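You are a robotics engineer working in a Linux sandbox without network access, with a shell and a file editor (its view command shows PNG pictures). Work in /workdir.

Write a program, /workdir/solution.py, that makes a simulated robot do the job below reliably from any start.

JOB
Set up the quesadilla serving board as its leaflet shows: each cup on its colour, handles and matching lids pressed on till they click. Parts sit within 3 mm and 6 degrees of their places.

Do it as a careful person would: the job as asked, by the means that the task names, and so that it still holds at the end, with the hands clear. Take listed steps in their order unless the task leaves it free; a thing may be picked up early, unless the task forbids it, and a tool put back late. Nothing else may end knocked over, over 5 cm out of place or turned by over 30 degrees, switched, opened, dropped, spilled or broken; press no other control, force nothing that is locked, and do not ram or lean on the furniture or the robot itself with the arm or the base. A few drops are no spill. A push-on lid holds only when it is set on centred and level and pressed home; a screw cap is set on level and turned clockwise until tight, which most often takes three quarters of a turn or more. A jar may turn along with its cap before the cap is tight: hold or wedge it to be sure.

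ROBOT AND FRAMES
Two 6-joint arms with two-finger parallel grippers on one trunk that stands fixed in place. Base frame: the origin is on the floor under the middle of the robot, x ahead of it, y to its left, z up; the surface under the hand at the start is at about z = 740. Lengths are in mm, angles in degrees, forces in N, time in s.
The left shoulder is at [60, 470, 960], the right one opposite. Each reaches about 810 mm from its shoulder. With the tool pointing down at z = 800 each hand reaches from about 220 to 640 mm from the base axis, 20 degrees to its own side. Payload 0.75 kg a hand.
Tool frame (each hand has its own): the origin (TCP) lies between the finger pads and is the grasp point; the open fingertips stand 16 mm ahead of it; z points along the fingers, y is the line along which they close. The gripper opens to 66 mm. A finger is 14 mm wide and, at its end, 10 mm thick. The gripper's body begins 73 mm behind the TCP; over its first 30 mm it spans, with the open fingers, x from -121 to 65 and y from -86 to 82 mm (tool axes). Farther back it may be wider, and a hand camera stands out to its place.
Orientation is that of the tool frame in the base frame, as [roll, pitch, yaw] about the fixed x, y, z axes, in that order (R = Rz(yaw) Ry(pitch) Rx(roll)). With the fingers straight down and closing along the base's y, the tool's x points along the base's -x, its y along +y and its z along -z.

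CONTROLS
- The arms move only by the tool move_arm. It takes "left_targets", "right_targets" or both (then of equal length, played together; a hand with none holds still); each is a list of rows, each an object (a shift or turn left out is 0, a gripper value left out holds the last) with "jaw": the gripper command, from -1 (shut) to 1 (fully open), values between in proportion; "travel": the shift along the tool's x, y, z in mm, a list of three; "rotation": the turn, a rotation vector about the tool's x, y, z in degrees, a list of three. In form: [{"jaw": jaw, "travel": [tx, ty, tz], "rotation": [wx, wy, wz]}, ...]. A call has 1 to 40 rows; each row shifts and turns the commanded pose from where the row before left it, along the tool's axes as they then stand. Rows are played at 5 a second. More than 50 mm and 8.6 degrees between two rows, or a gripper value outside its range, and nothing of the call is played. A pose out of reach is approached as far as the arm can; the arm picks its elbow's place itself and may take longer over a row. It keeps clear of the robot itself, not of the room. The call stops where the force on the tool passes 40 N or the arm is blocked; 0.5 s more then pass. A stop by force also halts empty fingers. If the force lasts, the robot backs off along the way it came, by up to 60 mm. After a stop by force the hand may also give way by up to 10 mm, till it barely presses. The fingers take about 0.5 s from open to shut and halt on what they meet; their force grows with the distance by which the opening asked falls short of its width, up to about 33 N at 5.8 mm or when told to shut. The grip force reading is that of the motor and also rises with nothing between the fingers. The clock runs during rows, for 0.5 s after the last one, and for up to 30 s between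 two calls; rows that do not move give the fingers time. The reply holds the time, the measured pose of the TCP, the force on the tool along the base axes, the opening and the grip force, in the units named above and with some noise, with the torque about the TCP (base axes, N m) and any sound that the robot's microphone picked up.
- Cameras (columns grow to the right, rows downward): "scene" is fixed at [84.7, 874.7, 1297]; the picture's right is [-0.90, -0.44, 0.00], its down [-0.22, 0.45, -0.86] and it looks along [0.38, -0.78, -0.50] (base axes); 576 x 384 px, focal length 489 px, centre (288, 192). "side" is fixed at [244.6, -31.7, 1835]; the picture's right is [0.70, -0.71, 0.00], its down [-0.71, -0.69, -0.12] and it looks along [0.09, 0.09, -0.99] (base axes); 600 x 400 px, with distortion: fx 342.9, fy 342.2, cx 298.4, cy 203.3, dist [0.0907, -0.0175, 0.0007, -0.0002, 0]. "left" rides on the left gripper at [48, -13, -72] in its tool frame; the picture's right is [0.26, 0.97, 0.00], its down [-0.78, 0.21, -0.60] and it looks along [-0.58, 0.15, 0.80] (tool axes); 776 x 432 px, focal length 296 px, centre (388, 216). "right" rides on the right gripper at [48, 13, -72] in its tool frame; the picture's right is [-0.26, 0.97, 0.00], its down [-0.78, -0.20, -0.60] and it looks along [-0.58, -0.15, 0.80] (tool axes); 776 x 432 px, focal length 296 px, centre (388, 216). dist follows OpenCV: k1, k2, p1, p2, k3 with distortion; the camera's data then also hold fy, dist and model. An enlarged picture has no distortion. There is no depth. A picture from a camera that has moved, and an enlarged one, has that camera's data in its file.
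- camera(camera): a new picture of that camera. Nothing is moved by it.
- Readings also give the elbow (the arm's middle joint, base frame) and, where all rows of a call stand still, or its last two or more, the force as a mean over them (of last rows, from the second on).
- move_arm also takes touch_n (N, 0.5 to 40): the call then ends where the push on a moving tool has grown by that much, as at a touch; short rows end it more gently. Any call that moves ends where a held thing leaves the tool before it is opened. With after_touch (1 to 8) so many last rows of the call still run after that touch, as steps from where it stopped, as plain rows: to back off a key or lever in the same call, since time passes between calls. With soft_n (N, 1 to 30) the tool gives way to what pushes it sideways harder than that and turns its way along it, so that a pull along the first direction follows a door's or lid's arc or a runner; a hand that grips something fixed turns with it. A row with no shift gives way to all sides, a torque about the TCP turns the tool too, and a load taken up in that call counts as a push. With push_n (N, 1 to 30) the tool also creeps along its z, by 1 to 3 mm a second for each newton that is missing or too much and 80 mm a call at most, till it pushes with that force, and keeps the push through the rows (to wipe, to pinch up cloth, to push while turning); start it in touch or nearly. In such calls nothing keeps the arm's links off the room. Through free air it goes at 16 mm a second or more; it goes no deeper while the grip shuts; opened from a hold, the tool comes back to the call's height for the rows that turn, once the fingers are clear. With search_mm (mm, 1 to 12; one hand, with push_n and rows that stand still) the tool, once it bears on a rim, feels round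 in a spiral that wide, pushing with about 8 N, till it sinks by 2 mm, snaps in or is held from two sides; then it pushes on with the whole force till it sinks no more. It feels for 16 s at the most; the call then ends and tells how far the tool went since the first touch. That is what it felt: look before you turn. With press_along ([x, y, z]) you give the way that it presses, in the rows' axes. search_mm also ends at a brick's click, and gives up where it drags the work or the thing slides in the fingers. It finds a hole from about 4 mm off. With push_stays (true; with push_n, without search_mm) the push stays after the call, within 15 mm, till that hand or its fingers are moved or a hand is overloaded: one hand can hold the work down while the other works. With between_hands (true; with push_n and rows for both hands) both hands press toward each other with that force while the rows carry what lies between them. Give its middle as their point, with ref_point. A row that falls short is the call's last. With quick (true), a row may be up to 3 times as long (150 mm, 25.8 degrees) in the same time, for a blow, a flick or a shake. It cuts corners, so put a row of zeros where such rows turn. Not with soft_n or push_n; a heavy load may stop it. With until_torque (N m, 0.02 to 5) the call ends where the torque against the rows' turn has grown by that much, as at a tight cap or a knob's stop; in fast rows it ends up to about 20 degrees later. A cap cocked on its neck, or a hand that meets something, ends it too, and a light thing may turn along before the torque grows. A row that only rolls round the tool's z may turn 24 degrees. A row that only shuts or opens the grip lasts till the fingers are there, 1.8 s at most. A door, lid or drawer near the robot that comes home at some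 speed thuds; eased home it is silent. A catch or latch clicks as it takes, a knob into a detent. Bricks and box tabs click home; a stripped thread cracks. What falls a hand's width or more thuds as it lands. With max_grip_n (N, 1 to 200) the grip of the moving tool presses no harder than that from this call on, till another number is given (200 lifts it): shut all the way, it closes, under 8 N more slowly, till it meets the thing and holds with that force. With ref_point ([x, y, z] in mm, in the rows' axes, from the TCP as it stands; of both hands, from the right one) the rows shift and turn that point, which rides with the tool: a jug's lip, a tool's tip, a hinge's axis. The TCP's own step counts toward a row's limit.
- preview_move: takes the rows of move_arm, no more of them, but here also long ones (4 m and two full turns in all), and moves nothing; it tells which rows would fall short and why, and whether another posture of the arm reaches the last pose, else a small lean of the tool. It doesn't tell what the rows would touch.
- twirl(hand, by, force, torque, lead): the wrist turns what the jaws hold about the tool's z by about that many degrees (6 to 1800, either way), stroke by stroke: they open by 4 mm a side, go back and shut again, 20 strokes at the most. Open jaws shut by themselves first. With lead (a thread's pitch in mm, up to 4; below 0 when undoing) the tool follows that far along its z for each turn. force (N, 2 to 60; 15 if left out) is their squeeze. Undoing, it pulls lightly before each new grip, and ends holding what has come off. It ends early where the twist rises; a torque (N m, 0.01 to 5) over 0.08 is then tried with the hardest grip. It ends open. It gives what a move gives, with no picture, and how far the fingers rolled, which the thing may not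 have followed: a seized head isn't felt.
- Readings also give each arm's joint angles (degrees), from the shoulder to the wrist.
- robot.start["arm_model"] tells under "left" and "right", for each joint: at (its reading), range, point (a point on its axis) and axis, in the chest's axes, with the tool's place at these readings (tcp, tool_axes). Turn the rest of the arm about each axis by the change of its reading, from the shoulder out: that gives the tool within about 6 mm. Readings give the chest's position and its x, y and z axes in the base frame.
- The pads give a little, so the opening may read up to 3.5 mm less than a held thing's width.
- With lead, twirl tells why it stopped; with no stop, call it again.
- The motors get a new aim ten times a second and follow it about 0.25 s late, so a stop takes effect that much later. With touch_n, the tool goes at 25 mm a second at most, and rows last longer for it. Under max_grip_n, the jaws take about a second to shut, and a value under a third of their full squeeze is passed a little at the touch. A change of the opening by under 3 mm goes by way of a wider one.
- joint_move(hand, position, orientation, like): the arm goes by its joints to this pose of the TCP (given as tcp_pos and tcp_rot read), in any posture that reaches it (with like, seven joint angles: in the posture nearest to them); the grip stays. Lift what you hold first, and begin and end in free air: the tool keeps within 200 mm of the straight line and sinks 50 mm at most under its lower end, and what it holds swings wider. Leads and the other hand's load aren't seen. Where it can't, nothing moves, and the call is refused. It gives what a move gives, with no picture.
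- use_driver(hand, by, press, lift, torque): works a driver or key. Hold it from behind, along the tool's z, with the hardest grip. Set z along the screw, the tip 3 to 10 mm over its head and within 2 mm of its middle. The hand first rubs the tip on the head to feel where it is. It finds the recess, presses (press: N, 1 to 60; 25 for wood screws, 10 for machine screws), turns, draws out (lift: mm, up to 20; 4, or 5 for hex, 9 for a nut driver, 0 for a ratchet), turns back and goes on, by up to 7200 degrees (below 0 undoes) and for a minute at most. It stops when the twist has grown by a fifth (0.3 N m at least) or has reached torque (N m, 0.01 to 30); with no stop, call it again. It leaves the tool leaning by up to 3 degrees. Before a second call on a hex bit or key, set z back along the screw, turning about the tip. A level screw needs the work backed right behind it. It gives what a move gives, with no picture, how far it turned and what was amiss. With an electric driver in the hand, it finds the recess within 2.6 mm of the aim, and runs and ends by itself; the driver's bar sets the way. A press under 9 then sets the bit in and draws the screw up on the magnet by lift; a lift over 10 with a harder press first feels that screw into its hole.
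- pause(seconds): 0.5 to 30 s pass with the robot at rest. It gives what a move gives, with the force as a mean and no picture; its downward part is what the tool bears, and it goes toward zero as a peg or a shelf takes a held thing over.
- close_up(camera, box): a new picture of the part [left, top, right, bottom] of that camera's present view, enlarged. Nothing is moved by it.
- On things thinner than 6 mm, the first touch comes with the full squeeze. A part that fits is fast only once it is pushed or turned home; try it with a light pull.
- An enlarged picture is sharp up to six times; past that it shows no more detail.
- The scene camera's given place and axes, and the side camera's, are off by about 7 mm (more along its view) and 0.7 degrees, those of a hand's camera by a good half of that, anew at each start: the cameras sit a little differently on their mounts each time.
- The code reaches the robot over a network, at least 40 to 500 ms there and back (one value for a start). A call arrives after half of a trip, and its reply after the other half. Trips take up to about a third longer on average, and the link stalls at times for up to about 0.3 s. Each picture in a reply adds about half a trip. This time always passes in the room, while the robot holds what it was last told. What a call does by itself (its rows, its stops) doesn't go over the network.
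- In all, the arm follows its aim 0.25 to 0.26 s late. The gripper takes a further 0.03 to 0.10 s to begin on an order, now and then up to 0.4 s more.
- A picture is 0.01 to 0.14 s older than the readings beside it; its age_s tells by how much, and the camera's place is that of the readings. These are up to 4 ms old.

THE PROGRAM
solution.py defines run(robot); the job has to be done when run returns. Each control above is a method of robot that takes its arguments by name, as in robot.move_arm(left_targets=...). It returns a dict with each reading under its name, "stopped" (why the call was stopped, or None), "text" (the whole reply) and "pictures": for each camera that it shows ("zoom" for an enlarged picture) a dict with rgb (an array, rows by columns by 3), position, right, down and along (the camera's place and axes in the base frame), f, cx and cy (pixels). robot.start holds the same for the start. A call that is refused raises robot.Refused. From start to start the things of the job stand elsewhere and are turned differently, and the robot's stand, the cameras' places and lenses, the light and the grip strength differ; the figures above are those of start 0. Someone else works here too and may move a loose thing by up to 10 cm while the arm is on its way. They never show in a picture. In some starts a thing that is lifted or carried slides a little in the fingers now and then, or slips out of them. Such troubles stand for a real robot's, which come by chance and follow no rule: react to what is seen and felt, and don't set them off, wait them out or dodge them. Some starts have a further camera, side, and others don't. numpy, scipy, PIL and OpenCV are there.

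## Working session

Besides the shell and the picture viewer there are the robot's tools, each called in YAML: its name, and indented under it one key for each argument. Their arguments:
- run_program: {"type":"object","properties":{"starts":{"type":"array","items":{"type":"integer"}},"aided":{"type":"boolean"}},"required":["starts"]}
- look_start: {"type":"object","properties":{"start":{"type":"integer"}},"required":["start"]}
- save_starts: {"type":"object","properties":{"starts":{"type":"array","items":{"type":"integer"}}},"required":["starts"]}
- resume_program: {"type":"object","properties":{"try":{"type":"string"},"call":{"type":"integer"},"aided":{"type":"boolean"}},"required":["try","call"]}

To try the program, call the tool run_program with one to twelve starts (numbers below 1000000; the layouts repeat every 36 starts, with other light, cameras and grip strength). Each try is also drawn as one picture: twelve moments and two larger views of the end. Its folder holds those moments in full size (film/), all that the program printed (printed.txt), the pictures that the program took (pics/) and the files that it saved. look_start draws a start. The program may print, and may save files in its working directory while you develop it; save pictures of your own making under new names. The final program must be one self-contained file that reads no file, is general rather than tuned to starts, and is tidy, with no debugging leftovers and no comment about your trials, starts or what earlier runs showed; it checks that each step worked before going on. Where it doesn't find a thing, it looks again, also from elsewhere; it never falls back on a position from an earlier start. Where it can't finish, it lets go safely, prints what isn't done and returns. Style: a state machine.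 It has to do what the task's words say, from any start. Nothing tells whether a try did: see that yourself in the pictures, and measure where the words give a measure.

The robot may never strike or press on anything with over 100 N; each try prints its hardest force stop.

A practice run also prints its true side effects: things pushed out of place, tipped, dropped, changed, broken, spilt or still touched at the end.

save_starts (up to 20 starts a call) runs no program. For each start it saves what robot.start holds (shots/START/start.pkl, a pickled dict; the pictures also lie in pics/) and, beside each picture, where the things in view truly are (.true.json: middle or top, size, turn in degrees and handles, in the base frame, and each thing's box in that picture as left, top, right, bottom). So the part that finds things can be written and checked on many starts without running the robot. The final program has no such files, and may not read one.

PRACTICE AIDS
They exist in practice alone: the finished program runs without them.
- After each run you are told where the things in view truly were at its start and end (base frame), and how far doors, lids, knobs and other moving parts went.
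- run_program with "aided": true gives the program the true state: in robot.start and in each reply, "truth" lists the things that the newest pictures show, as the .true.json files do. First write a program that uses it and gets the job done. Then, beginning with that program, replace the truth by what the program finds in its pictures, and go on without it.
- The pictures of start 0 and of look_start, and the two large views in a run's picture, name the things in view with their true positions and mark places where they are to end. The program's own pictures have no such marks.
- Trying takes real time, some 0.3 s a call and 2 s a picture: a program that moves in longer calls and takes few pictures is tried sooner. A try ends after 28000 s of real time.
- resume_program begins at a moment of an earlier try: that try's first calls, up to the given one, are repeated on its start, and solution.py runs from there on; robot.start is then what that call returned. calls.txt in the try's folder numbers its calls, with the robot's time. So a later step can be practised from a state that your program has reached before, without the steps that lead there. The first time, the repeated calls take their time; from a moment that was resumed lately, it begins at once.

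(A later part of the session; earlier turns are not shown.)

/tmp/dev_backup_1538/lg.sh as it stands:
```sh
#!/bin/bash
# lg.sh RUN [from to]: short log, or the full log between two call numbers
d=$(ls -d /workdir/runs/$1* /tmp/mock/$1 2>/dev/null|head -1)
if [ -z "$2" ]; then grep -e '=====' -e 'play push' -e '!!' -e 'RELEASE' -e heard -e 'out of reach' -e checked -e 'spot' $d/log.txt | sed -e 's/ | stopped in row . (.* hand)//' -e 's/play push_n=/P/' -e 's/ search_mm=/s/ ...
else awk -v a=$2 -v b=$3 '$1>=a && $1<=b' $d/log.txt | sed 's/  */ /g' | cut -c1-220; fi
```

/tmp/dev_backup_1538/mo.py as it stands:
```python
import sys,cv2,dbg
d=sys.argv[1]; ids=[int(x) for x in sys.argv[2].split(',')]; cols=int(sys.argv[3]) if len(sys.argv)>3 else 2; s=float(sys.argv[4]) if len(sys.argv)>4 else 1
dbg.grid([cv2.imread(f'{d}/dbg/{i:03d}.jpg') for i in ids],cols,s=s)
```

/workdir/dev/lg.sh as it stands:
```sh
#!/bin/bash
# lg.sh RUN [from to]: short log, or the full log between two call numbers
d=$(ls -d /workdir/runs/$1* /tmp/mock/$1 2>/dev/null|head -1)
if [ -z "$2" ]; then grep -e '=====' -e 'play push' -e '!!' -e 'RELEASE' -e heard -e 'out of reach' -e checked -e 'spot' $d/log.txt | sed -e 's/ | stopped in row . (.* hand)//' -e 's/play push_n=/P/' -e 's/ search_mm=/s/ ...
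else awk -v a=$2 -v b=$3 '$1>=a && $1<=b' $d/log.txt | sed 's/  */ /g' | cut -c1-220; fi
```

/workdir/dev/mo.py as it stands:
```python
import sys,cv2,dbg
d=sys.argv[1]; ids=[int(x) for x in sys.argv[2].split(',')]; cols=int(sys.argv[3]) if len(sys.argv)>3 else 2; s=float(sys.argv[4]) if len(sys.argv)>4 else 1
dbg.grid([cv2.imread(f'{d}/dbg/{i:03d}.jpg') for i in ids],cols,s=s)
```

```bash
cd /workdir/dev; cat mock.py
```

```text
"dev only: a crude stand-in for the robot, to exercise the program's logic"
import sys,os,time; sys.path.insert(0,'/workdir/dev')
import numpy as np, cv2, data, sol as S
from sol import *
COL={'board':(150,95,60),'rack':(150,155,155),'handle':(45,45,48),'divider':(175,145,95),'spoon':(200,160,110),'quesadilla':(228,185,120),'red':(205,50,45),'green':(70,150,70),'white':(245,245,243)}
CLEAR={'divider':1.4,'spoon':1.4,'cup':3.5,'handle':1.4,'lid':1.6}
class Obj:
    def __init__(s,kind,T): s.kind,s.T,s.fast,s.hand,s.inside=kind,T,False,None,None
def paint(o,p,n,ray):
    k=o.kind; c=np.tile(np.array(COL[k.colour if k.round else k.name],'f4'),(len(p),1)); u,v=p[:,0],p[:,1]; top=n[:,2]>.99
    if k is BOARD:
        for x in SLOTS: c[top&(abs(u-x)<3.6)&(abs(v)<25.6)]*=.35
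        q=p+ray*(-9.6/np.minimum(ray[:,2:],-1e-3))
        for col,y in LANES.items():
            c[top&(np.hypot(u-HOLE_U,v-y)<4.8)]*=.35; w=top&(np.hypot(u-WELL_U,v-y)<24); c[w]*=.7
            c[w&(np.hypot(q[:,0]-WELL_U,q[:,1]-y)<14)]=COL[col]
    if k.name=='cup': c[top&(np.hypot(u,v)<22.8)]*=.72
    if k is QUESADILLA: c[(abs(v)<4.8)&(n[:,2]>-.5)]=(240,165,45)
    return c
class Mock:
    class Refused(Exception): pass
    def __init__(s,start,seed=0,slips=(),moves=(),lying=.5):
        s.rng=rng=np.random.default_rng(seed*100+start); T=data.truth(start); b=[t for t in T if 'board' in t['name']][0]
        s.board=Obj(BOARD,flat(*b['centre'][:2],764,b['yaw']))
        d=np.array([t['centre'][:2]+[t['yaw']] for t in T if t['name']=='divider']).mean(0); s.rack=Obj(RACK,flat(d[0],d[1],740,d[2]))
        s.objs=[s.board,s.rack]+[Obj(k,s.rack.T@l) for k,l in RACK_SEATS]
        for t in T:
            if t['name']=='toasted quesadilla': s.objs.append(Obj(QUESADILLA,flat(*t['centre'][:2],t['foot_top_z'][0],t['yaw']+90)))
            for n,c in (('salsa','red'),('sour','white'),('guac','green')):
                if t['name'].startswith(n): s.objs.append(Obj(CUPS[c],flat(*t['centre'][:2],740)))
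        for k in [HANDLE,HANDLE,*LIDS.values()]:
            while True:
                P=flat(rng.uniform(290,640),b['centre'][1]-rng.uniform(0,430),740-5*0,rng.uniform(0,360))
                if s.roomy(k,P,38): s.objs.append(Obj(k,P)); break
        s.cal={h:Calibration(h) for h in HANDS}; s.q={};s.cmd={};s.op={};s.wander={};s.load={h:None for h in HANDS};s.sag={}
        for h in HANDS:
            s.cal[h].values=np.r_[rng.normal(size=6)*Calibration.SPREAD[:6]*.7,np.zeros(6)]; s.cal[h].mount=nudge(nominal_mount(h),np.r_[rng.normal(size=3)*2,rng.normal(size=3)*.2])
            s.cmd[h]=flat(400,250*SIDE[h],1010)@pose(DOWN); s.q[h]=inverse(h,s.cmd[h]); s.op[h]=66.; s.wander[h]=np.zeros(6); s.sag[h]=rng.uniform(-.5,0)
        s.heard=[]; s.n=0; s.lifts=0; s.slips=dict(slips); s.moves=dict(moves); s.lying=lying; s.notes=[]; s.t=0; s.slip_at=None; s.start=s.reply()
        y,x=np.mgrid[:432,:776]; s.rays=np.dstack([(x-387.5)/296,(y-215.5)/296,np.ones(x.shape)]).astype('f4')
    def note(s,*a):
        t=' '.join(map(str,a))
        if not s.notes or s.notes[-1][1]!=t: s.notes.append((s.n,t)); print('   mock',s.n,t,flush=True)
    def roomy(s,k,P,gap,*out):
        pts=apply(P,k.shape.skin[::3])[:,:2]
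        for o in s.objs:
            if o in out or o.hand: continue
            if o.kind in (BOARD,RACK):
                if o.kind.shape.solids[0].depth(apply(inv(o.T),np.c_[pts,0*pts[:,0]+750])).min()<gap: return False
            elif apart(o.T,P)<330 and np.linalg.norm(apply(o.T,o.kind.shape.skin[::5])[None,:,:2]-pts[:,None],axis=2).min()<gap: return False
        return True
    def true(s,h): return s.cal[h].true(forward(h,s.q[h]))
    def reply(s,stopped=None):
        r={'stopped':stopped,'text':'\n'.join(['heard: '+', '.join(s.heard)] if s.heard else []),'time_s':s.n}; s.heard=[]
        for h in HANDS:
            T=forward(h,s.q[h]); r|={h+'_tcp_pos':T[:3,3].round(1),h+'_tcp_rot':Rotation.from_matrix(T[:3,:3]).as_euler('xyz',degrees=True).round(1),h+'_opening':round(s.op[h],1),h+'_joint angles':[0]*7,h+'_contact_force':[0,0,0],h+'_grip_force':0}
        return r
    def seats(s,k):
        out=[s.board.T@l for st in LEAFLET_STEPS for kk,l in st if kk.name==k.name and k.name in CLEAR and k.name!='lid']+[s.rack.T@l for kk,l in RACK_SEATS if kk is k]
        return out+[o.T@shift(z=28.5) for o in s.objs if k.name=='lid' and o.kind.name=='cup' and lean_of(o.T)<8]
    def contact(s,o,T):
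        "the shift that keeps a part out of what is under it"
        k=o.kind
        for P in s.seats(k) if lean_of(T)<12 else ():
            d=(P-T)[:3,3]; r=norm(d[:2])
            if r<12 and d[2]>-k.depth:
                if r<CLEAR[k.name] or o.inside:
                    o.inside=True; push=np.r_[d[:2]*max(0,1-(2 if k.name=='cup' else .5)/max(r,1e-6)),max(0,d[2]+(k.clicks and not o.fast))]
                    if k.clicks and not o.fast and d[2]>2: o.fast=True; s.heard.append('snap')
                    if o.fast: push[2]=d[2]
                    return push
                return np.array([0,0,d[2]+k.depth])
        if o.fast: return min(((P-T)[:3,3] for P in s.seats(k)),key=norm)
        o.inside=False; pts=apply(T,k.shape.corners); floor=np.full(len(pts),740.)
        for b,z in ((s.board,764),(s.rack,758)): floor[b.kind.shape.solids[0].depth(apply(inv(b.T),np.c_[pts[:,:2],0*floor+750]))<0]=z
        return np.array([0,0,max(0,(floor-pts[:,2]).max())])
    def step(s,h):
        c=inverse(h,s.cmd[h]); s.wander[h]=.8*s.wander[h]+.6*s.rng.normal(size=6)*[.06,.15,.2,.1,.12,.1]
        lever=norm(wrist(h,s.cmd[h])[:2])/500
        lo=np.array([-.15,s.sag[h]-2.2*lever,-.75,-.15,-.25,-.2])+s.wander[h]; hi=np.array([.15,s.sag[h],0,.2,.25,.2])+s.wander[h]
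        s.q[h]=c-np.clip(c-s.q[h],lo,hi); s.comply(h)
    def comply(s,h):
        o=s.load[h]; T=s.true(h)
        if o:
            d=s.contact(o,T@o.rel[h])
            if d.any(): s.q[h]=inverse(h,s.cal[h].reading(shift(*d)@T)); T=s.true(h)
            if sum(x is o for x in s.load.values())==1: o.T=T@o.rel[h]
            if s.slip_at is not None and o.T[2,3]>s.slip_at: s.slip_at=None; s.note('SLIP',o.kind.title); s.drop(h,True)
        s.watch(h,T)
    def watch(s,h,T):
        hand=Shape(fingers(round(s.op[h])).solids+HAND_BODY); held=s.load[h]
        if apply(T,hand.corners)[:,2].min()<739: s.note('HIT table by',h)
        for o in s.objs:
            if o is held or norm((o.T-T)[:3,3])>300: continue
            p=apply(inv(T)@o.T,o.kind.shape.skin); d=min(x.depth(p).min() for x in hand.solids)
            if o.kind in (BOARD,RACK): d=min(d,o.kind.shape.solids[0].depth(apply(inv(o.T)@T,hand.corners)).min())
            if d<-1.5: s.note('HIT',o.kind.title,'by',h,'hand')
            if held and o.kind not in (BOARD,RACK) and (held.kind.name,o.kind.name)!=('lid','cup') and apart(o.T,held.T)<120:
                p=apply(inv(o.T)@held.T,held.kind.shape.skin)
                if min(x.depth(p).min() for x in o.kind.shape.solids)<-1.5: s.note('HIT',o.kind.title,'by held',held.kind.title)
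    def drop(s,h,slip=False):
        o=s.load[h]; s.load[h]=None; s.op[h]=.1 if slip else s.op[h]
        if o in s.load.values(): return
        o.hand=None; k=o.kind
        if o.fast: return
        if slip:
            down=s.rng.random()<s.lying and not k.round
            for i in range(200):
                P=flat(*(o.T[:2,3]+s.rng.normal(size=2)*(15+i)),800,yaw_of(o.T)+s.rng.normal()*20)@turn(0,s.rng.choice([90,-90]) if down or k in (SPOON,DIVIDER) else 0)
                if s.roomy(k,P,4,o): break
            o.T=P
        elif lean_of(o.T)<12: o.T=flat(*o.T[:3,3],yaw_of(o.T))
        z=o.T[2,3]
        for _ in range(300):
            o.T=shift(z=-1)@o.T; d=s.contact(o,o.T); o.T=shift(*d)@o.T
            if d[2]>0: break
        if slip: s.note('lands',o.T[:3,3].round(),'lean',round(lean_of(o.T)))
        elif z-o.T[2,3]>8: s.note('FELL',k.title,round(z-o.T[2,3]))
    def jaws(s,h,w):
        T=s.true(h)
        if s.load[h]:
            if w>s.op[h]+1: s.drop(h); s.op[h]=w
            return
        for o in s.objs[2:] if w<s.op[h] else ():
            if norm((o.T-T)[:3,3])>120: continue
            g=np.mgrid[-2:8.5:2.5,-s.op[h]/2:s.op[h]/2:.25,4:16.5:2].reshape(3,-1).T; p=apply(inv(o.T)@T,g); y=g[np.min([x.depth(p) for x in o.kind.shape.solids],0)<0,1]
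            if len(y) and np.ptp(y)>w:
                rel=inv(T)@o.T; rel=shift(y=-(y.min()+y.max())/2)@rel; width=np.ptp(y)
                if abs(rel[1,1])>.6 and o.kind in (HANDLE,DIVIDER,QUESADILLA):
                    a=np.cross(rel[:3,1],[0,np.sign(rel[1,1]),0]); rel=PADS@pose(rot(unit(a)*np.arcsin(min(1,norm(a)))/RAD))@inv(PADS)@rel; rel[1,3]=0; width=o.kind.width
                o.rel=getattr(o,'rel',{})|{h:rel}; o.hand=h; s.load[h]=o; s.op[h]=max(width-1.2,2); s.lifts+=1; o.inside=o.inside or any(norm((P-o.T)[:3,3])<3 for P in s.seats(o.kind))
                if s.lifts in s.slips: s.slip_at=o.T[2,3]+s.slips[s.lifts]
                return
        s.op[h]=max(w,.1)
    def move_arm(s,left_targets=None,right_targets=None,push_n=None,press_along=None,search_mm=None,max_grip_n=None,**k):
        s.n+=1; h='left' if left_targets else 'right'; rows=left_targets or right_targets; assert 1<=len(rows)<=40; short=False
        for r in rows: assert norm(r.get('travel',0))<=50 and norm(r.get('rotation',0))<=8.6,r
        for r in rows:
            s.cmd[h]=nudge(s.cmd[h],np.r_[r.get('travel',[0,0,0]),r.get('rotation',[0,0,0])]); q=inverse(h,s.cmd[h])
            short|=norm(wrist(h,s.cmd[h]))>605.8 or q[1]>-8.7 or q[4]>126 or max(abs(q[3]),abs(q[5]))>175
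            s.step(h)
            if 'jaw' in r: s.jaws(h,(r['jaw']+1)*33)
        stopped=None
        if push_n:
            o=s.load[h]; searched=False
            for _ in range(80):
                z=s.true(h)[2,3]; s.q[h]=inverse(h,shift(z=-(4 if push_n>10 and o and o.inside else 1))@forward(h,s.q[h])); s.comply(h)
                if s.true(h)[2,3]>z-.05:
                    near=[P for P in s.seats(o.kind) if apart(P,o.T)<4] if search_mm and not o.inside and not searched else []; searched=True
                    if not near or s.rng.random()<.2: break
                    s.q[h]=inverse(h,shift(*(near[0]-o.T)[:2,3])@forward(h,s.q[h]))
            stopped='sank' if search_mm and o and o.inside else None
            for g in HANDS: s.cmd[g]=forward(g,s.q[g]+(Arm.EASY if stopped and g==h else 0))
        if 'touch_n' in k:
            stopped='touch'
            for g in HANDS: s.cmd[g]=forward(g,s.q[g]+(Arm.EASY if g==h else 0))
        if s.lifts in s.moves and not s.load[h] and len(rows)>9: s.shove(s.moves.pop(s.lifts))
        r=s.reply(stopped); r['text']+='\nout of reach'*bool(short); return r
    def shove(s,name):
        os_=[o for o in s.objs if o.kind.name==name and (o is s.board or o.T[2,3]<745)]
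        if not os_: return
        o=os_[s.rng.integers(len(os_))]; riders=[x for x in s.objs[2:] if o.kind in (BOARD,RACK) and o.kind.shape.solids[0].depth(apply(inv(o.T),[[*x.T[:2,3],750]]))[0]<0]
        for i in range(300):
            a=s.rng.uniform(0,6.3); r=s.rng.uniform(40,100)*(1-i/320); P=shift(r*np.cos(a),r*np.sin(a))@o.T@turn(2,s.rng.normal()*8)
            if s.roomy(o.kind,P,12,o,*riders) and 270<P[0,3]<680:
                for x in riders: x.T=P@inv(o.T)@x.T
                o.T=P; s.note('MOVED',o.kind.title,round(r)); return
    def joint_move(s,hand,position,orientation,like=None):
        s.n+=1; s.cmd[hand]=pose(Rotation.from_euler('xyz',orientation,degrees=True).as_matrix(),position); s.step(hand); return s.reply()
    def pause(s,seconds): s.n+=1; return s.reply()
    def camera(s,camera):
        s.n+=1; h=camera; F=s.true(h)@s.cal[h].mount; eye=F[:3,3]; D=s.rays@F[:3,:3].T.astype('f4')
        with np.errstate(divide='ignore'): depth=np.where(D[...,2]<-1e-3,(740-eye[2])/D[...,2],1e5).astype('f4')
        X=eye+D*depth[...,None]; table=(X[...,0]>215)&(X[...,0]<900)&(abs(X[...,1])<750)
        im=np.where(table[...,None],np.float32([235,190,138]),np.float32([120,130,160])); depth[~table]=1e5; L=unit(np.array([.3,.4,1]))
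        items=[(o,o.kind.shape.solids,o.T) for o in s.objs]+[(None,fingers(round(s.op[g])).solids+(HAND_BODY if g!=h else []),s.true(g)) for g in HANDS]
        for o,solids,T in items:
            e=apply(inv(T),eye)
            for x in solids:
                C=apply(inv(F)@T,x.corners)
                if C[:,2].max()<5: continue
                uv=C[:,:2]/np.maximum(C[:,2:],1)*296+(388,216); a=np.clip(uv.min(0)-2,0,(776,432)).astype(int); b=np.clip(uv.max(0)+2,0,(776,432)).astype(int)
                if (b<=a).any(): continue
                w=np.s_[a[1]:b[1],a[0]:b[0]]; ray=D[w].reshape(-1,3)@T[:3,:3].astype('f4'); N=x.planes[:,:3].astype('f4'); st=(N@e+x.planes[:,3]).astype('f4')
                sl=ray@N.T; sl[sl==0]=1e-9; t=-st/sl; en=np.where(sl<0,t,0); i=en.argmax(1); en=en.max(1); hit=(en<np.where(sl>0,t,1e5).min(1))&(en<depth[w].ravel())&(en>0)
                if hit.any():
                    n=N[i[hit]]; c=paint(o,e+ray[hit]*en[hit,None],n,ray[hit]) if o else np.float32([40,38,38])
                    m=hit.reshape(depth[w].shape); im[w][m]=c*(.72+.28*(n@T[:3,:3].T@L))[:,None]; depth[w][m]=en[hit]
        im=np.clip(cv2.GaussianBlur(im,(0,0),.8)+s.rng.normal(size=im.shape)*2,0,255).astype('u1'); R=forward(h,s.q[h])@nominal_mount(h)
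        r=s.reply(); r['pictures']={h:dict(rgb=im,position=R[:3,3],right=R[:3,0],down=R[:3,1],along=R[:3,2],f=296,cx=388,cy=216)}; return r
    def verdict(s):
        bad=[]
        for st in LEAFLET_STEPS:
            for k,l in st:
                P=s.board.T@l; o=min((o for o in s.objs if o.kind is k),key=lambda o:norm((o.T-P)[:3,3]))
                if norm((o.T-P)[:3,3])>3 or lean_of(o.T)>6 or k.clicks and not o.fast: bad.append('%s %.1f'%(k.title,norm((o.T-P)[:3,3])))
        return bad or 'DONE'
if __name__=='__main__':
    import devlog
    start=int(sys.argv[1]); kw=eval('dict(%s)'%' '.join(sys.argv[2:])); d='/tmp/mock/%d_%d'%(start,kw.get('seed',0)); os.makedirs(d,exist_ok=True); os.chdir(d); pics=kw.pop('pics',False)
    t=time.time(); R=Mock(start,**kw); devlog.hook(vars(S),R,pics); S.Job(R).run(); print('start',start,kw,R.verdict(),R.n,'calls %.0fs'%(time.time()-t))
```

```bash
cd /workdir/dev; bash lg.sh 017_start5 405 480; python mo.py /workdir/runs/017_start5 145,146,148,149,151,152,154,155 4 0.6
```

```text
405 fit 141 board sup 0.65 seen 228 share 0.41 d [-0.2 0.6 0.7 -0.0 0.0 -0.0] at [396.1 79.4 764.7]
405 fit 142 green lid sup 0.81 seen 77 share 0.77 d [ 0.6 -0.4 -0.1 0.0 0.0 0.0] at [460.9 26.9 784.0]
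405 checked green lid [ 0.2 0.4 -0.1 -0.0 -0.0 135.0] ok
405 ===== spoon from [337.8 401.4 744.7] to [105.0 63.0] left cost 2.3 lean 32 open 21
406 move r 1 [447.3 11.5 881.8] err [-0.4 -0.5 0.4] 0.2 Fz -2.9 op 65.9 
408 move r 17 [ 340.0 -500.0 1030.0] err [-2.5 2.0 -1.7] 0.2 Fz -3.6 op 65.9 
409 move l 1 [ 338.9 501.7 1037.5] err [-0.1 1.4 4.0] 0.6 Fz -3.6 op 65.7 
411 move l 19 [334.5 435.1 859.1] err [1.3 1.1 1.9] 0.5 Fz 2.6 op 65.7 
412 fit 143 rack sup 0.77 seen 181 share 0.44 d [ 3.1 -0.4 0.6 0.1 -0.1 -0.2] at [422.0 356.1 740.6]
413 move l 3 [336.1 415.7 825.5] err [ 1.4 -1.4 0.1] 0.7 Fz 3.0 op 65.7 
414 fit 144 rack sup 0.81 seen 150 share 0.43 d [-1.3 0.0 0.7 0.1 0.0 -0.1] at [422.0 357.4 740.7]
414 -- GRASP
415 move l 3 [336.6 411.8 815.2] err [-0.2 0.5 0.6] 0.9 Fz 2.5 op 21.0 
416 move l 3 [337.0 407.5 801.4] err [ 0.4 -0.2 0.2] 0.7 Fz 4.4 op 21.0 
417 move l 3 [337.0 407.5 796.4] err [3.3 1.3 1.5] 1.2 Fz 2.3 op 21.0 
418 move l 3 [337.0 407.5 796.4] err [1.1 0.1 0.1] 0.8 Fz 1.7 op 21.0 
419 play max_grip_n=200 [338.7 407.5 797.8] op 6.5 grip 23.7 F [-1.7 0.4 1.2] 
420 move l 3 [338.7 407.5 805.8] err [-0.0 -0.0 -3.2] 0.6 Fz -4.8 op 6.5 
421 move l 5 [338.7 407.5 842.8] err [-4.9 -0.1 -3.0] 0.4 Fz -4.6 op 6.5 
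421 -- ALIGN
422 move l 20 [461.7 -16.3 888.8] err [-5.2 -0.8 -5.9] 0.4 Fz 1.6 op 6.5 
423 fit 145 spoon sup 0.65 seen 43 share 0.47 d [-0.1 -0.6 1.0 -1.2 0.4 0.3] at [457.1 -24.6 832.2]
423 fit 146 spoon sup 0.65 seen 42 share 0.46 d [ 0.6 0.1 4.0 -0.1 0.0 -0.1] at [456.5 -24.0 835.1]
423 fit 147 board sup 0.82 seen 52 share 0.09 d [-0.1 -1.0 -0.6 0.1 0.1 0.3] at [395.2 79.4 763.4]
424 move l 8 [461.7 -16.1 825.4] err [-1.5 -0.0 -1.0] 0.4 Fz 1.7 op 6.5 
425 fit 148 spoon sup 0.47 seen 39 share 0.41 d [-0.3 -0.5 0.5 -0.5 0.5 0.8] at [459.8 -23.5 774.0]
425 fit 149 spoon sup 0.60 seen 47 share 0.65 d [-14.3 -0.4 5.2 0.1 12.7 0.3] at [460.2 -37.5 778.5]
425 fit 150 board sup 0.80 seen 76 share 0.14 d [ 0.1 0.2 -0.2 0.1 0.1 -0.0] at [395.3 79.3 763.8]
426 move l 21 [460.9 -12.6 819.2] err [-0.1 0.3 0.9] 0.4 Fz -0.5 op 6.5 
426 -- INSERT
427 move l 2 [460.9 -12.6 816.2] err [ 1.0 -1.5 2.1] 0.4 Fz 0.9 op 6.6 
428 move l 2 [460.9 -12.6 816.2] err [ 0.8 -1.7 1.6] 0.8 Fz 8.3 op 6.6 
429 move l 2 [460.9 -12.6 816.2] err [-0.1 1.0 1.5] 0.2 Fz 4.3 op 6.6 
430 move l 1 [460.9 -12.6 816.2] err [-0.0 1.0 1.5] 0.2 Fz 3.1 op 6.6 
431 move l 6 [460.9 -12.6 809.7] err [ 1.3 -1.4 7.4] 0.9 Fz 7.9 op 6.5 
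432 play push_n=3 [462.6 -14.5 817.2] op 6.6 grip 24.0 F [-7.4 8.6 5.1] 
433 play push_n=7 search_mm=3.0 [464.5 -17.5 811.5] op 6.6 grip 24.0 F [-4.6 4.1 -0.8] the left went: [1.6, -2.9, -5.8] | stopped in row 3 (left hand): sank
433 !! INSERT: the spoon does not go down into its place
433 -- RECOVER
435 move l 3 [464.3 -17.5 819.7] err [ 0.3 -1.5 8.4] 0.7 Fz -1.9 op 6.8 
436 move l 5 [464.3 -17.5 851.7] err [-0.2 3.5 3.0] 0.5 Fz -4.1 op 6.8 
436 -- ALIGN
437 move l 2 [464.1 -14.0 897.3] err [-0.3 3.0 4.5] 0.6 Fz -1.8 op 6.8 
439 move l 4 [460.9 -12.6 886.3] err [-1.0 0.1 -5.0] 0.6 Fz 1.4 op 6.8 
440 fit 151 spoon sup 0.35 seen 45 share 0.57 d [ 0.2 0.1 -0.4 0.4 -0.6 0.1] at [460.1 -22.7 831.2]
440 fit 152 spoon sup 0.54 seen 54 share 0.82 d [-1.3 -0.2 2.4 0.3 -4.8 0.9] at [460.5 -24.2 834.0]
440 fit 153 board sup 0.72 seen 118 share 0.20 d [-0.4 0.7 -0.3 0.1 0.0 -0.1] at [396.1 79.7 763.7]
441 move l 8 [461.5 -7.1 820.6] err [ 1.4 -7.1 20.7] 1.7 Fz 4.9 op 6.8 
442 fit 154 spoon sup 0.50 seen 55 share 0.83 d [-0.1 -0.5 0.1 0.3 0.1 1.0] at [464.9 -32.2 795.9]
442 fit 155 spoon sup 0.53 seen 53 share 0.82 d [-0.3 -0.4 0.6 0.4 0.4 1.0] at [464.8 -32.3 796.4]
442 fit 156 board sup 0.82 seen 81 share 0.14 d [ 0.4 0.2 -0.2 0.1 0.0 -0.0] at [396.3 79.3 763.8]
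443 move l 9 [461.5 -7.5 815.6] err [ 1.0 -9.1 21.9] 2.3 Fz 11.3 op 6.8 
443 -- INSERT
444 move l 11 [461.5 -7.5 812.6] err [-1.5 -2.5 -0.9] 1.7 Fz 8.2 op 6.8 
445 move l 4 [461.5 -7.5 811.3] err [-2.1 -2.6 -0.3] 1.6 Fz 5.3 op 6.8 
446 move l 4 [461.5 -7.5 810.7] err [-1.6 -2.2 0.1] 1.5 Fz 6.9 op 6.8 
447 move l 3 [461.5 -7.5 810.5] err [-2.0 -2.1 -1.2] 1.6 Fz 5.6 op 6.8 
448 move l 6 [461.5 -7.5 806.1] err [-1.5 -2.0 2.5] 1.7 Fz 5.7 op 6.8 
449 play push_n=3 [460.4 -9.3 808.9] op 6.8 grip 23.9 F [-5.7 -1.7 5.5] 
450 play push_n=7 search_mm=3.5 [460.5 -12.3 803.2] op 6.8 grip 24.0 F [-0.1 -1.2 -0.4] the left went: [0.3, -3.1, -5.7] | heard: pop | stopped in row 3 (left hand): sank
450 !! INSERT: the spoon does not go down into its place
450 -- RECOVER
452 move l 3 [460.6 -12.4 811.3] err [ 0.4 1.1 -3.5] 0.5 Fz -2.9 op 6.8 
453 move l 5 [460.6 -12.4 843.3] err [ 0.4 0.9 -3.2] 0.5 Fz -4.1 op 6.8 
453 -- ALIGN
454 move l 2 [461.0 -11.5 893.6] err [-0.1 0.3 -3.5] 0.2 Fz -3.3 op 6.8 
456 move l 4 [461.5 -7.5 882.6] err [1.6 0.0 3.4] 0.3 Fz 1.1 op 6.8 
457 fit 157 spoon sup 0.31 seen 60 share 0.88 d [-1.7 -0.5 1.8 -1.4 2.3 -0.6] at [464.5 -25.1 841.7]
457 fit 158 spoon sup 0.39 seen 59 share 0.71 d [ 7.2 0.6 -12.1 1.0 -14.1 -0.2] at [463.5 -16.3 827.8]
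457 fit 159 board sup 0.73 seen 92 share 0.16 d [-0.8 -0.0 -0.2 0.1 0.0 -0.1] at [396.3 80.1 763.8]
458 move l 9 [461.4 -6.8 820.5] err [ 0.4 2.0 -1.7] 0.4 Fz 2.4 op 6.8 
459 fit 160 spoon sup 0.40 seen 61 share 0.86 d [-1.6 -1.1 2.1 -1.9 2.3 -0.4] at [463.6 -22.5 775.1]
459 fit 161 spoon sup 0.27 seen 50 share 0.61 d [ 8.3 0.4 -12.1 0.8 -14.2 -0.1] at [462.1 -12.7 760.8]
459 fit 162 board sup 0.75 seen 98 share 0.17 d [ 0.3 0.0 -0.1 0.1 0.0 -0.0] at [396.3 79.7 763.9]
460 move l 6 [462.0 -7.4 814.4] err [-1.2 -0.5 -0.3] 0.4 Fz 2.2 op 6.8 
460 -- INSERT
461 move l 2 [462.0 -7.4 811.4] err [-0.9 -0.8 2.6] 0.4 Fz 4.0 op 6.8 
462 move l 2 [462.0 -7.4 811.4] err [-0.7 -1.0 2.4] 0.4 Fz 4.3 op 6.8 
463 move l 2 [462.0 -7.4 811.4] err [-0.1 -1.2 2.0] 0.4 Fz 4.4 op 6.8 
464 move l 1 [462.0 -7.4 811.4] err [-0.1 -1.3 1.7] 0.3 Fz 4.7 op 6.8 
465 move l 6 [462.0 -7.4 804.9] err [ 0.5 -0.5 -2.3] 0.9 Fz 5.2 op 6.8 
466 play push_n=3 [462.5 -7.8 802.5] op 6.8 grip 24.3 F [-2.2 1.7 5.3] 
467 play push_n=7 search_mm=4.0 [463.6 -8.0 797.2] op 6.8 grip 24.3 F [0.0 0.5 2.1] the left went: [0.8, -0.1, -5.1] | stopped in row 3 (left hand): sank
467 -- RELEASE height 3.0 off [ 2.0 -1.3]
468 play max_grip_n=200.0 [463.4 -7.8 797.4] op 15.8 grip 0.2 F [-3.9 3.2 -1.7] 
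469 move l 3 [463.4 -7.8 805.4] err [-1.9 3.0 -6.5] 1.3 Fz -3.0 op 15.8 
470 move l 4 [463.4 -7.8 829.4] err [ 1.7 -1.5 -2.6] 0.4 Fz -3.2 op 15.8 
471 move l 3 [463.8 10.9 863.8] err [ 1.8 -2.1 -1.9] 0.4 Fz -2.1 op 65.4 
471 -- CHECK
472 fit 163 board sup 0.48 seen 404 share 0.69 d [-0.3 0.7 1.1 0.0 0.2 0.1] at [397.0 80.1 765.1]
473 move l 1 [465.6 8.7 863.5] err [-0.3 -0.1 0.1] 0.1 Fz -2.9 op 65.4 
475 move l 31 [448.5 -18.7 884.5] err [-0.6 -0.2 -2.3] 0.4 Fz 0.1 op 65.4 
476 fit 164 board sup 0.56 seen 102 share 0.18 d [-0.0 -0.1 -0.2 0.0 0.0 -0.2] at [396.9 80.1 763.8]
476 fit 165 spoon sup 0.34 seen 133 share 0.80 d [-0.0 -0.1 -0.2 3.1 -2.7 -0.5] at [462.7 -23.3 749.6]
476 !! A spoon has not stayed where it was put.
476 checked spoon LOST NOT OK
476 -- SEARCH
477 move l 6 [445.1 28.6 983.9] err [ 0.9 1.5 -1.3] 0.3 Fz -2.7 op 65.4 
479 move l 19 [416.0 29.6 979.8] err [-0.6 -0.8 -3.1] 0.5 Fz 1.1 op 65.4 
480 spot spoon 
480 ===== handle from [401.0 -63.0 763.9] to [143.0 0.0] right cost 0.0 lean 0 open 32
```

View /tmp/m.png

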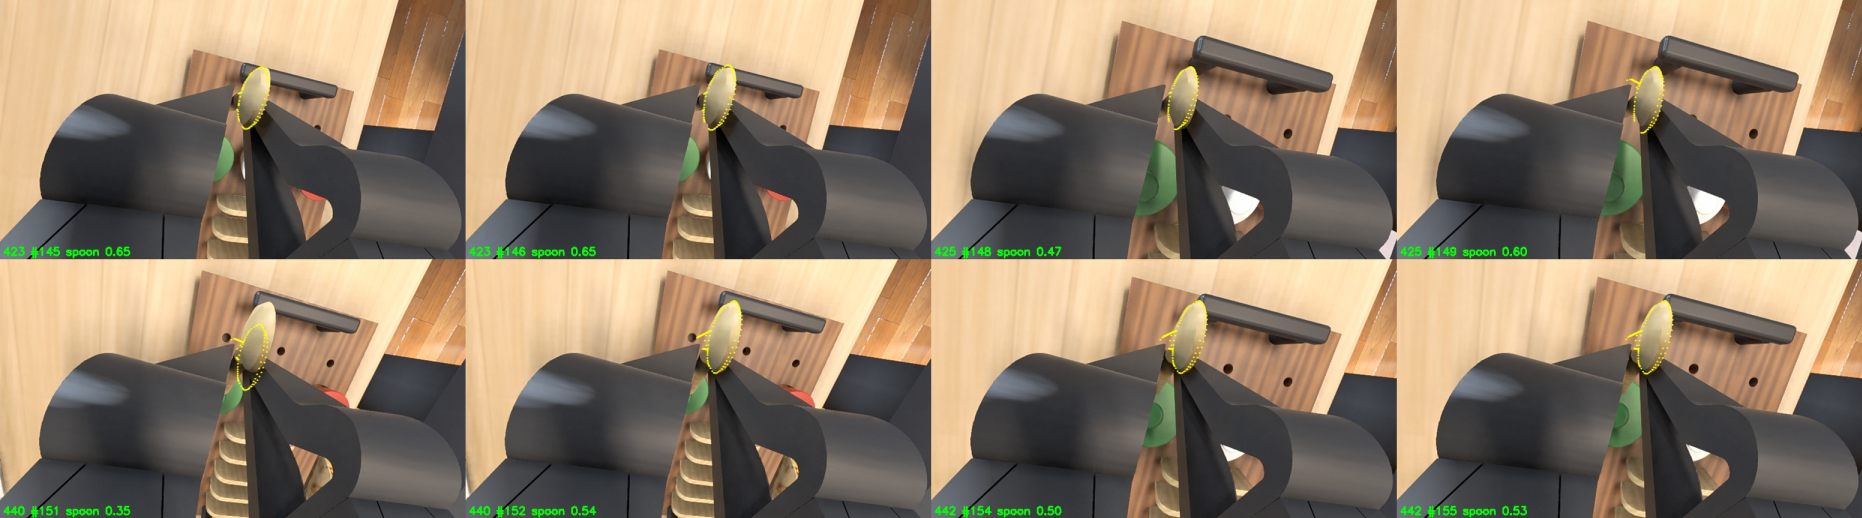

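```bash
cd /workdir/runs; ls; for d in *; do echo "== $d $(ls $d | tr '\n' ' ')"; grep -h -i -e "left the fingers" -e "slip" -e "thud" -e "held thing" -e "leaves" $d/log.txt $d/printed.txt $d/calls.txt 2>/dev/null | cut -c1-200 | head -5; done
```

```text
002_start4
003_start4
004_start4
005_start14
005_start4
005_start6
006_start6
007_start4
008_start0
008_start13
008_start9
009_start13
009_start9
010_start9
011_start9
012_start9
013_start9
014_start0
015_start2
016_start15
017_start5
018_start1
018_start9
== 002_start4 calls.txt film.png printed.txt solution.py 
== 003_start4 calls.txt film.png printed.txt solution.py 
== 004_start4 calls.txt film.png printed.txt solution.py zooms.pkl 
== 005_start14 calls.txt film.png printed.txt solution.py 
== 005_start4 calls.txt film.png printed.txt solution.py 
== 005_start6 calls.txt film.png printed.txt solution.py 
== 006_start6 calls.txt film.png printed.txt solution.py 
== 007_start4 calls.txt film.png out.pkl printed.txt solution.py 
== 008_start0 calls.txt film.png printed.txt rec.pkl solution.py 
== 008_start13 calls.txt film.png printed.txt rec.pkl solution.py 
== 008_start9 calls.txt film.png printed.txt rec.pkl solution.py 
== 009_start13 calls.txt film.png out.pkl printed.txt rec.pkl solution.py 
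== 009_start9 calls.txt film.png out.pkl printed.txt rec.pkl solution.py 
== 010_start9 cal.pkl calls.txt dbg film.png log.txt printed.txt rec.pkl solution.py 
== 011_start9 calls.txt film.png printed.txt rec.pkl solution.py 
== 012_start9 calls.txt dbg film.png log.txt printed.txt rec.pkl solution.py 
166 move r 7 [ 717.7 -185.4  824.2] err [-1.8  0.0  5.1] [ 0.8 -1.1  0.2] F [1.5 0.8 0.7] op 15.1 stopped in row 8 (right hand): the held thing left the tool; the commanded pose is now the measured on
<run_path>.Trouble: the right arm was stopped: stopped in row 8 (right hand): the held thing left the tool; the commanded pose is now the measured one
== 013_start9 calls.txt dbg film.png log.txt printed.txt snaps.pkl solution.py 
== 014_start0 calls.txt film.png printed.txt solution.py z.pkl 
== 015_start2 calls.txt dbg film.png log.txt printed.txt snaps.pkl solution.py 
== 016_start15 calls.txt dbg film.png log.txt printed.txt snaps.pkl solution.py 
== 017_start5 calls.txt dbg film.png log.txt printed.txt snaps.pkl solution.py 
== 018_start1 calls.txt dbg film.png log.txt printed.txt snaps.pkl solution.py 
== 018_start9 calls.txt dbg film.png log.txt printed.txt snaps.pkl solution.py 
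```

```bash
cd /workdir/runs; python - <<'E'
import re,glob
for d in sorted(glob.glob('01[2-8]*')):
    try: L=open(d+'/log.txt').read().split('\n')
    except: continue
    print('==',d, sum('=====' in l for l in L),'moves')
    for a,b in zip(L,L[1:]):
        m=re.match(r'(\d+) fit (\d+) (.*) sup (\S+) seen (\d+) share (\S+) d \[(.*?)\]',a); n=re.match(r'(\d+) fit (\d+) (.*) sup (\S+) seen (\d+) share (\S+) d \[(.*?)\]',b)
        if m and n and m[1]==n[1] and m[3]==n[3] and m[3]!='board':
            s1,s2=float(m[4]),float(n[4]); d1=[float(x) for x in m[7].split()]
            if s2>max(s1+.1,.5) or max(map(abs,d1[:3]))>2.0 or s1<.4: print(m[1],m[2],m[3],s1,m[7],'|',s2,n[7], 'WIDE' if s2>max(s1+.1,.5) else '')
E
```

```text
== 012_start9 5 moves
== 013_start9 22 moves
182 51 divider 0.6 -0.2 -0.4  3.4 -0.8 -0.5  0.3 | 0.71 -0.6 -0.8  7.0  0.2  0.3  0.1 WIDE
207 63 divider 0.73  0.6 -0.1  2.1 -0.2  0.3  0.2 | 0.68  0.5 -0.3  2.9  0.0  0.7  0.1 
341 115 white cup 0.54  0.9 -0.1  4.4  0.4  0.7 -0.0 | 0.53  0.6 -0.1  4.5  0.4  0.8  0.0 
587 226 spoon 0.63 -2.1  0.3  1.3 -0.2  0.2 -1.2 | 0.65 -2.7  0.1  3.0  0.1 -0.9 -0.6 
619 240 spoon 0.79 -6.4  0.1  1.6  0.2  5.1 -0.2 | 0.8 -6.7  0.1  2.2  0.2  5.1 -0.1 
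632 246 spoon 0.79  3.0  0.2 -0.7  0.3 -1.9  0.1 | 0.79  3.2  0.3 -1.3  0.3 -2.0  0.1 
657 256 quesadilla 0.72  3.3  1.2 -3.5  0.5 -2.4  0.0 | 0.77  4.0  1.3 -4.3  0.3 -3.9 -0.2 
684 271 quesadilla 0.76  2.2  0.9 -2.2  0.3 -1.5  0.2 | 0.81  2.7  0.9 -2.6  0.1 -2.0 -0.0 
686 273 quesadilla 0.68  1.1 -0.2 -3.5 -0.0 -0.8 -0.5 | 0.71  1.8 -0.1 -4.4 -0.2 -2.2 -0.5 
739 300 quesadilla 0.73  2.0 -0.4 -6.5  0.6 -1.1 -0.0 | 0.84  3.5 -0.2 -8.7  0.0 -1.5 -0.3 WIDE
765 313 quesadilla 0.73  1.7  1.3 -2.7  0.6 -1.2  0.0 | 0.75  2.0  1.3 -3.0  0.5 -1.7 -0.0 
== 015_start2 18 moves
432 156 spoon 0.73 -3.2  0.1 -0.2 -0.1  2.1 -0.0 | 0.75 -4.2  0.2  0.8 -0.0  2.9  0.0 
447 159 spoon 0.71 -2.4 -0.2  0.3 -0.0  1.4 -0.0 | 0.75 -5.1  0.1  3.7  0.2  1.6  0.1 
505 179 spoon 0.54  0.4 -0.0 -0.5  0.2  0.2  0.1 | 0.67 -4.7 -0.1 -5.1  0.0  2.9  0.1 WIDE
== 016_start15 14 moves
70 3 handle 0.59  1.7 -0.6 -1.5 -1.3 -2.8 -0.1 | 0.79  5.9 -0.7 -5.2 -0.3 -6.4  0.5 WIDE
145 35 divider 0.65 -0.8 -0.4 -1.0  0.3 -0.3  0.4 | 0.77  1.7 -0.1 -4.3  0.0 -4.3  0.1 WIDE
458 163 green lid 0.63  3.6 -0.5 -0.4 -0.3 -1.9 -0.0 | 0.84   6.1  -0.5   1.6  -0.7 -17.1  -0.0 WIDE
== 017_start5 23 moves
141 32 divider 0.77  0.4  0.5 -0.4  0.7 -0.8  0.9 | 0.9   6.8   0.4   1.7   0.4 -11.7  -0.0 WIDE
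425 148 spoon 0.47 -0.3 -0.5  0.5 -0.5  0.5  0.8 | 0.6 -14.3  -0.4   5.2   0.1  12.7   0.3 WIDE
440 151 spoon 0.35  0.2  0.1 -0.4  0.4 -0.6  0.1 | 0.54 -1.3 -0.2  2.4  0.3 -4.8  0.9 WIDE
457 157 spoon 0.31 -1.7 -0.5  1.8 -1.4  2.3 -0.6 | 0.39   7.2   0.6 -12.1   1.0 -14.1  -0.2 
459 160 spoon 0.4 -1.6 -1.1  2.1 -1.9  2.3 -0.4 | 0.27   8.3   0.4 -12.1   0.8 -14.2  -0.1 
576 200 spoon 0.67  0.4 -0.1  0.2 -0.3 -0.5 -0.2 | 0.82  0.3  0.1  0.3  0.0  2.7 -0.0 WIDE
814 256 quesadilla 0.62  2.2  0.7  0.1  0.9 -1.6 -0.3 | 0.64  3.8  0.8 -1.3  0.8 -4.2 -0.7 
== 018_start1 26 moves
507 185 spoon 0.52 -0.1 -0.2  0.4 -0.4  0.1 -0.1 | 0.64 -1.1 -0.2  2.7 -0.3  3.2 -0.1 WIDE
727 273 quesadilla 0.56 -2.2 -0.9 -0.0  0.1  0.0 -0.3 | 0.77 -0.3 -0.5 -0.1  0.3 -0.0 -1.0 WIDE
== 018_start9 23 moves
367 122 white cup 0.47 -0.5  0.2  0.1  0.6  1.8 -0.0 | 0.58 -8.2  0.5 -4.7  1.1 15.1  0.0 WIDE
537 193 spoon 0.97 -2.5 -0.4 -1.1 -0.3  1.7 -0.0 | 0.97 -2.6 -0.4 -1.3 -0.3  1.7 -0.0 
605 224 spoon 0.8 -0.4  0.4  0.0  0.3  0.3  0.0 | 0.92 -2.8  0.1  2.6  0.1  4.1  0.0 WIDE
655 246 quesadilla 0.72  0.2 -0.0 -2.4  0.7 -0.1  0.0 | 0.8  1.8  0.2 -5.7  0.2 -1.2 -0.4 
708 265 quesadilla 0.7  2.2  0.4  1.0  0.1 -1.5 -0.1 | 0.76  3.9  0.5  1.3 -0.0 -0.5 -0.3 
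```

```bash
cd /workdir/runs; cat 012_start9/printed.txt | tail -30; tail -30 012_start9/log.txt | cut -c1-260; tail -5 012_start9/calls.txt | cut -c1-400; cat 016_start15/printed.txt | tail; cat 015_start2/printed.txt | tail
```

```text
166 184.21162366867065
155 move r 8 [479.1 -13.0 860.1] err [ 3.0  4.7 16.1] [ 1.2 -1.2  0.3] F [ 6.1  7.4 -1.9] op 60.2 
156 play {'max_grip_n': 200.0} [480.8  -9.1 876.2] op 66.1 grip 0.1 F [ 5.3  6.1 -2.4] 
157 fit 39 board sup 0.59 seen 329 share 0.41 d [ 0.5 -0.6  0.1 -0.0  0.1  1.3] at [426.8  50.3 764.1]
157 fit 40 green cup sup 0.78 seen 93 share 0.72 d [-0.3 -0.7  0.8 -0.5  0.5 -0.0] at [488.7  -4.2 754.8]
157 final [-0.3 -0.7  0.8 -0.5  0.5 -0.0]
157 ===== white cup
157 plan 5.554579481509538 right 40.0
158 move r 11 [ 698.4 -195.7  839.5] err [ 4.5  2.3 13.7] [ 1.3 -1.0  0.4] F [-1.7 -0.3  1.8] op 66.1 
159 fit 41 white cup sup 0.79 seen 83 share 0.64 d [-2.1  3.4 -0.6  0.0  0.0  0.0] at [ 721.1 -185.6  739.4]
160 move r 4 [ 718.0 -186.5  805.4] err [0.5 3.7 5.5] [ 1.2 -1.0  0.1] F [-11.8  -6.0   0.9] op 66.1 
161 fit 42 white cup sup 0.62 seen 129 share 1.00 d [-0.1  0.1 -0.3  0.0 -0.1  0.0] at [ 721.1 -185.6  739.7]
162 move r 5 [ 717.9 -186.4  795.7] err [1.3 0.7 3.6] [ 1.0 -1.1 -0.1] F [-7.9 -4.5  0.6] op 66.1 
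163 move r 3 [ 717.9 -186.4  782.7] err [0.5 0.5 3.0] [ 0.7 -0.7  0.5] F [-12.0  -6.5   2.1] op 66.1 
164 move r 4 [ 717.9 -186.4  777.7] err [-0.3  1.0  1.8] [ 1.0 -0.8  0.4] F [-12.7  -6.8   2.6] op 66.1 
165 play {'max_grip_n': 20} [ 717.7 -185.4  779.2] op 50.5 grip 19.9 F [-2.3 -2.3  3.1] 
166 move r 7 [ 717.7 -185.4  824.2] err [-1.8  0.0  5.1] [ 0.8 -1.1  0.2] F [1.5 0.8 0.7] op 15.1 stopped in row 8 (right hand): the held thing left the tool; the commanded pose is now the measured one
166 Traceback (most recent call last):
  File "solution.py", line 1208, in run
    J.pick(part,carry); above=J.place(seat); a=J.arm
    ~~~~~~^^^^^^^^^^^^
  File "solution.py", line 1159, in pick
    arm.follow(line(A, shift(z=15) @ A, 4) + line(shift(z=15) @ A, shift(z=45) @ A, 10))
    ~~~~~~~~~~^^^^^^^^^^^^^^^^^^^^^^^^^^^^^^^^^^^^^^^^^^^^^^^^^^^^^^^^^^^^^^^^^^^^^^^^^^
  File "/workdir/dev/devlog.py", line 11, in f
    try: return follow(s,poses,*a,**k)
                ~~~~~~^^^^^^^^^^^^^^^^
  File "solution.py", line 908, in follow
    raise Trouble(f"the {self.hand} arm was stopped: {self.reply['stopped']}")
<run_path>.Trouble: the right arm was stopped: stopped in row 8 (right hand): the held thing left the tool; the commanded pose is now the measured one

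162 276.4 s move_arm
163 277.8 s move_arm
164 279.4 s move_arm
165 281.0 s move_arm
166 283.6 s move_arm
466 RECOVER: the right arm did not get there: out of reach
469 Not done: a green lid is not in its place.
469 Not done: a spoon is not in its place.
469 Not done: a spoon is not in its place.
469 Not done: a spoon is not in its place.
469 Not done: a quesadilla is not in its place.
469 Not done: a quesadilla is not in its place.
469 Not done: a quesadilla is not in its place.
469 Not done: a quesadilla is not in its place.
479 479 calls 821
386 GRASP: the hand does not get to the green lid
440 INSERT: the spoon does not go down into its place
512 INSERT: the spoon does not go down into its place
515 Not done: a spoon is not in its place.
515 Not done: a quesadilla is not in its place.
515 Not done: a quesadilla is not in its place.
515 Not done: a quesadilla is not in its place.
515 Not done: a quesadilla is not in its place.
525 525 calls 908
```

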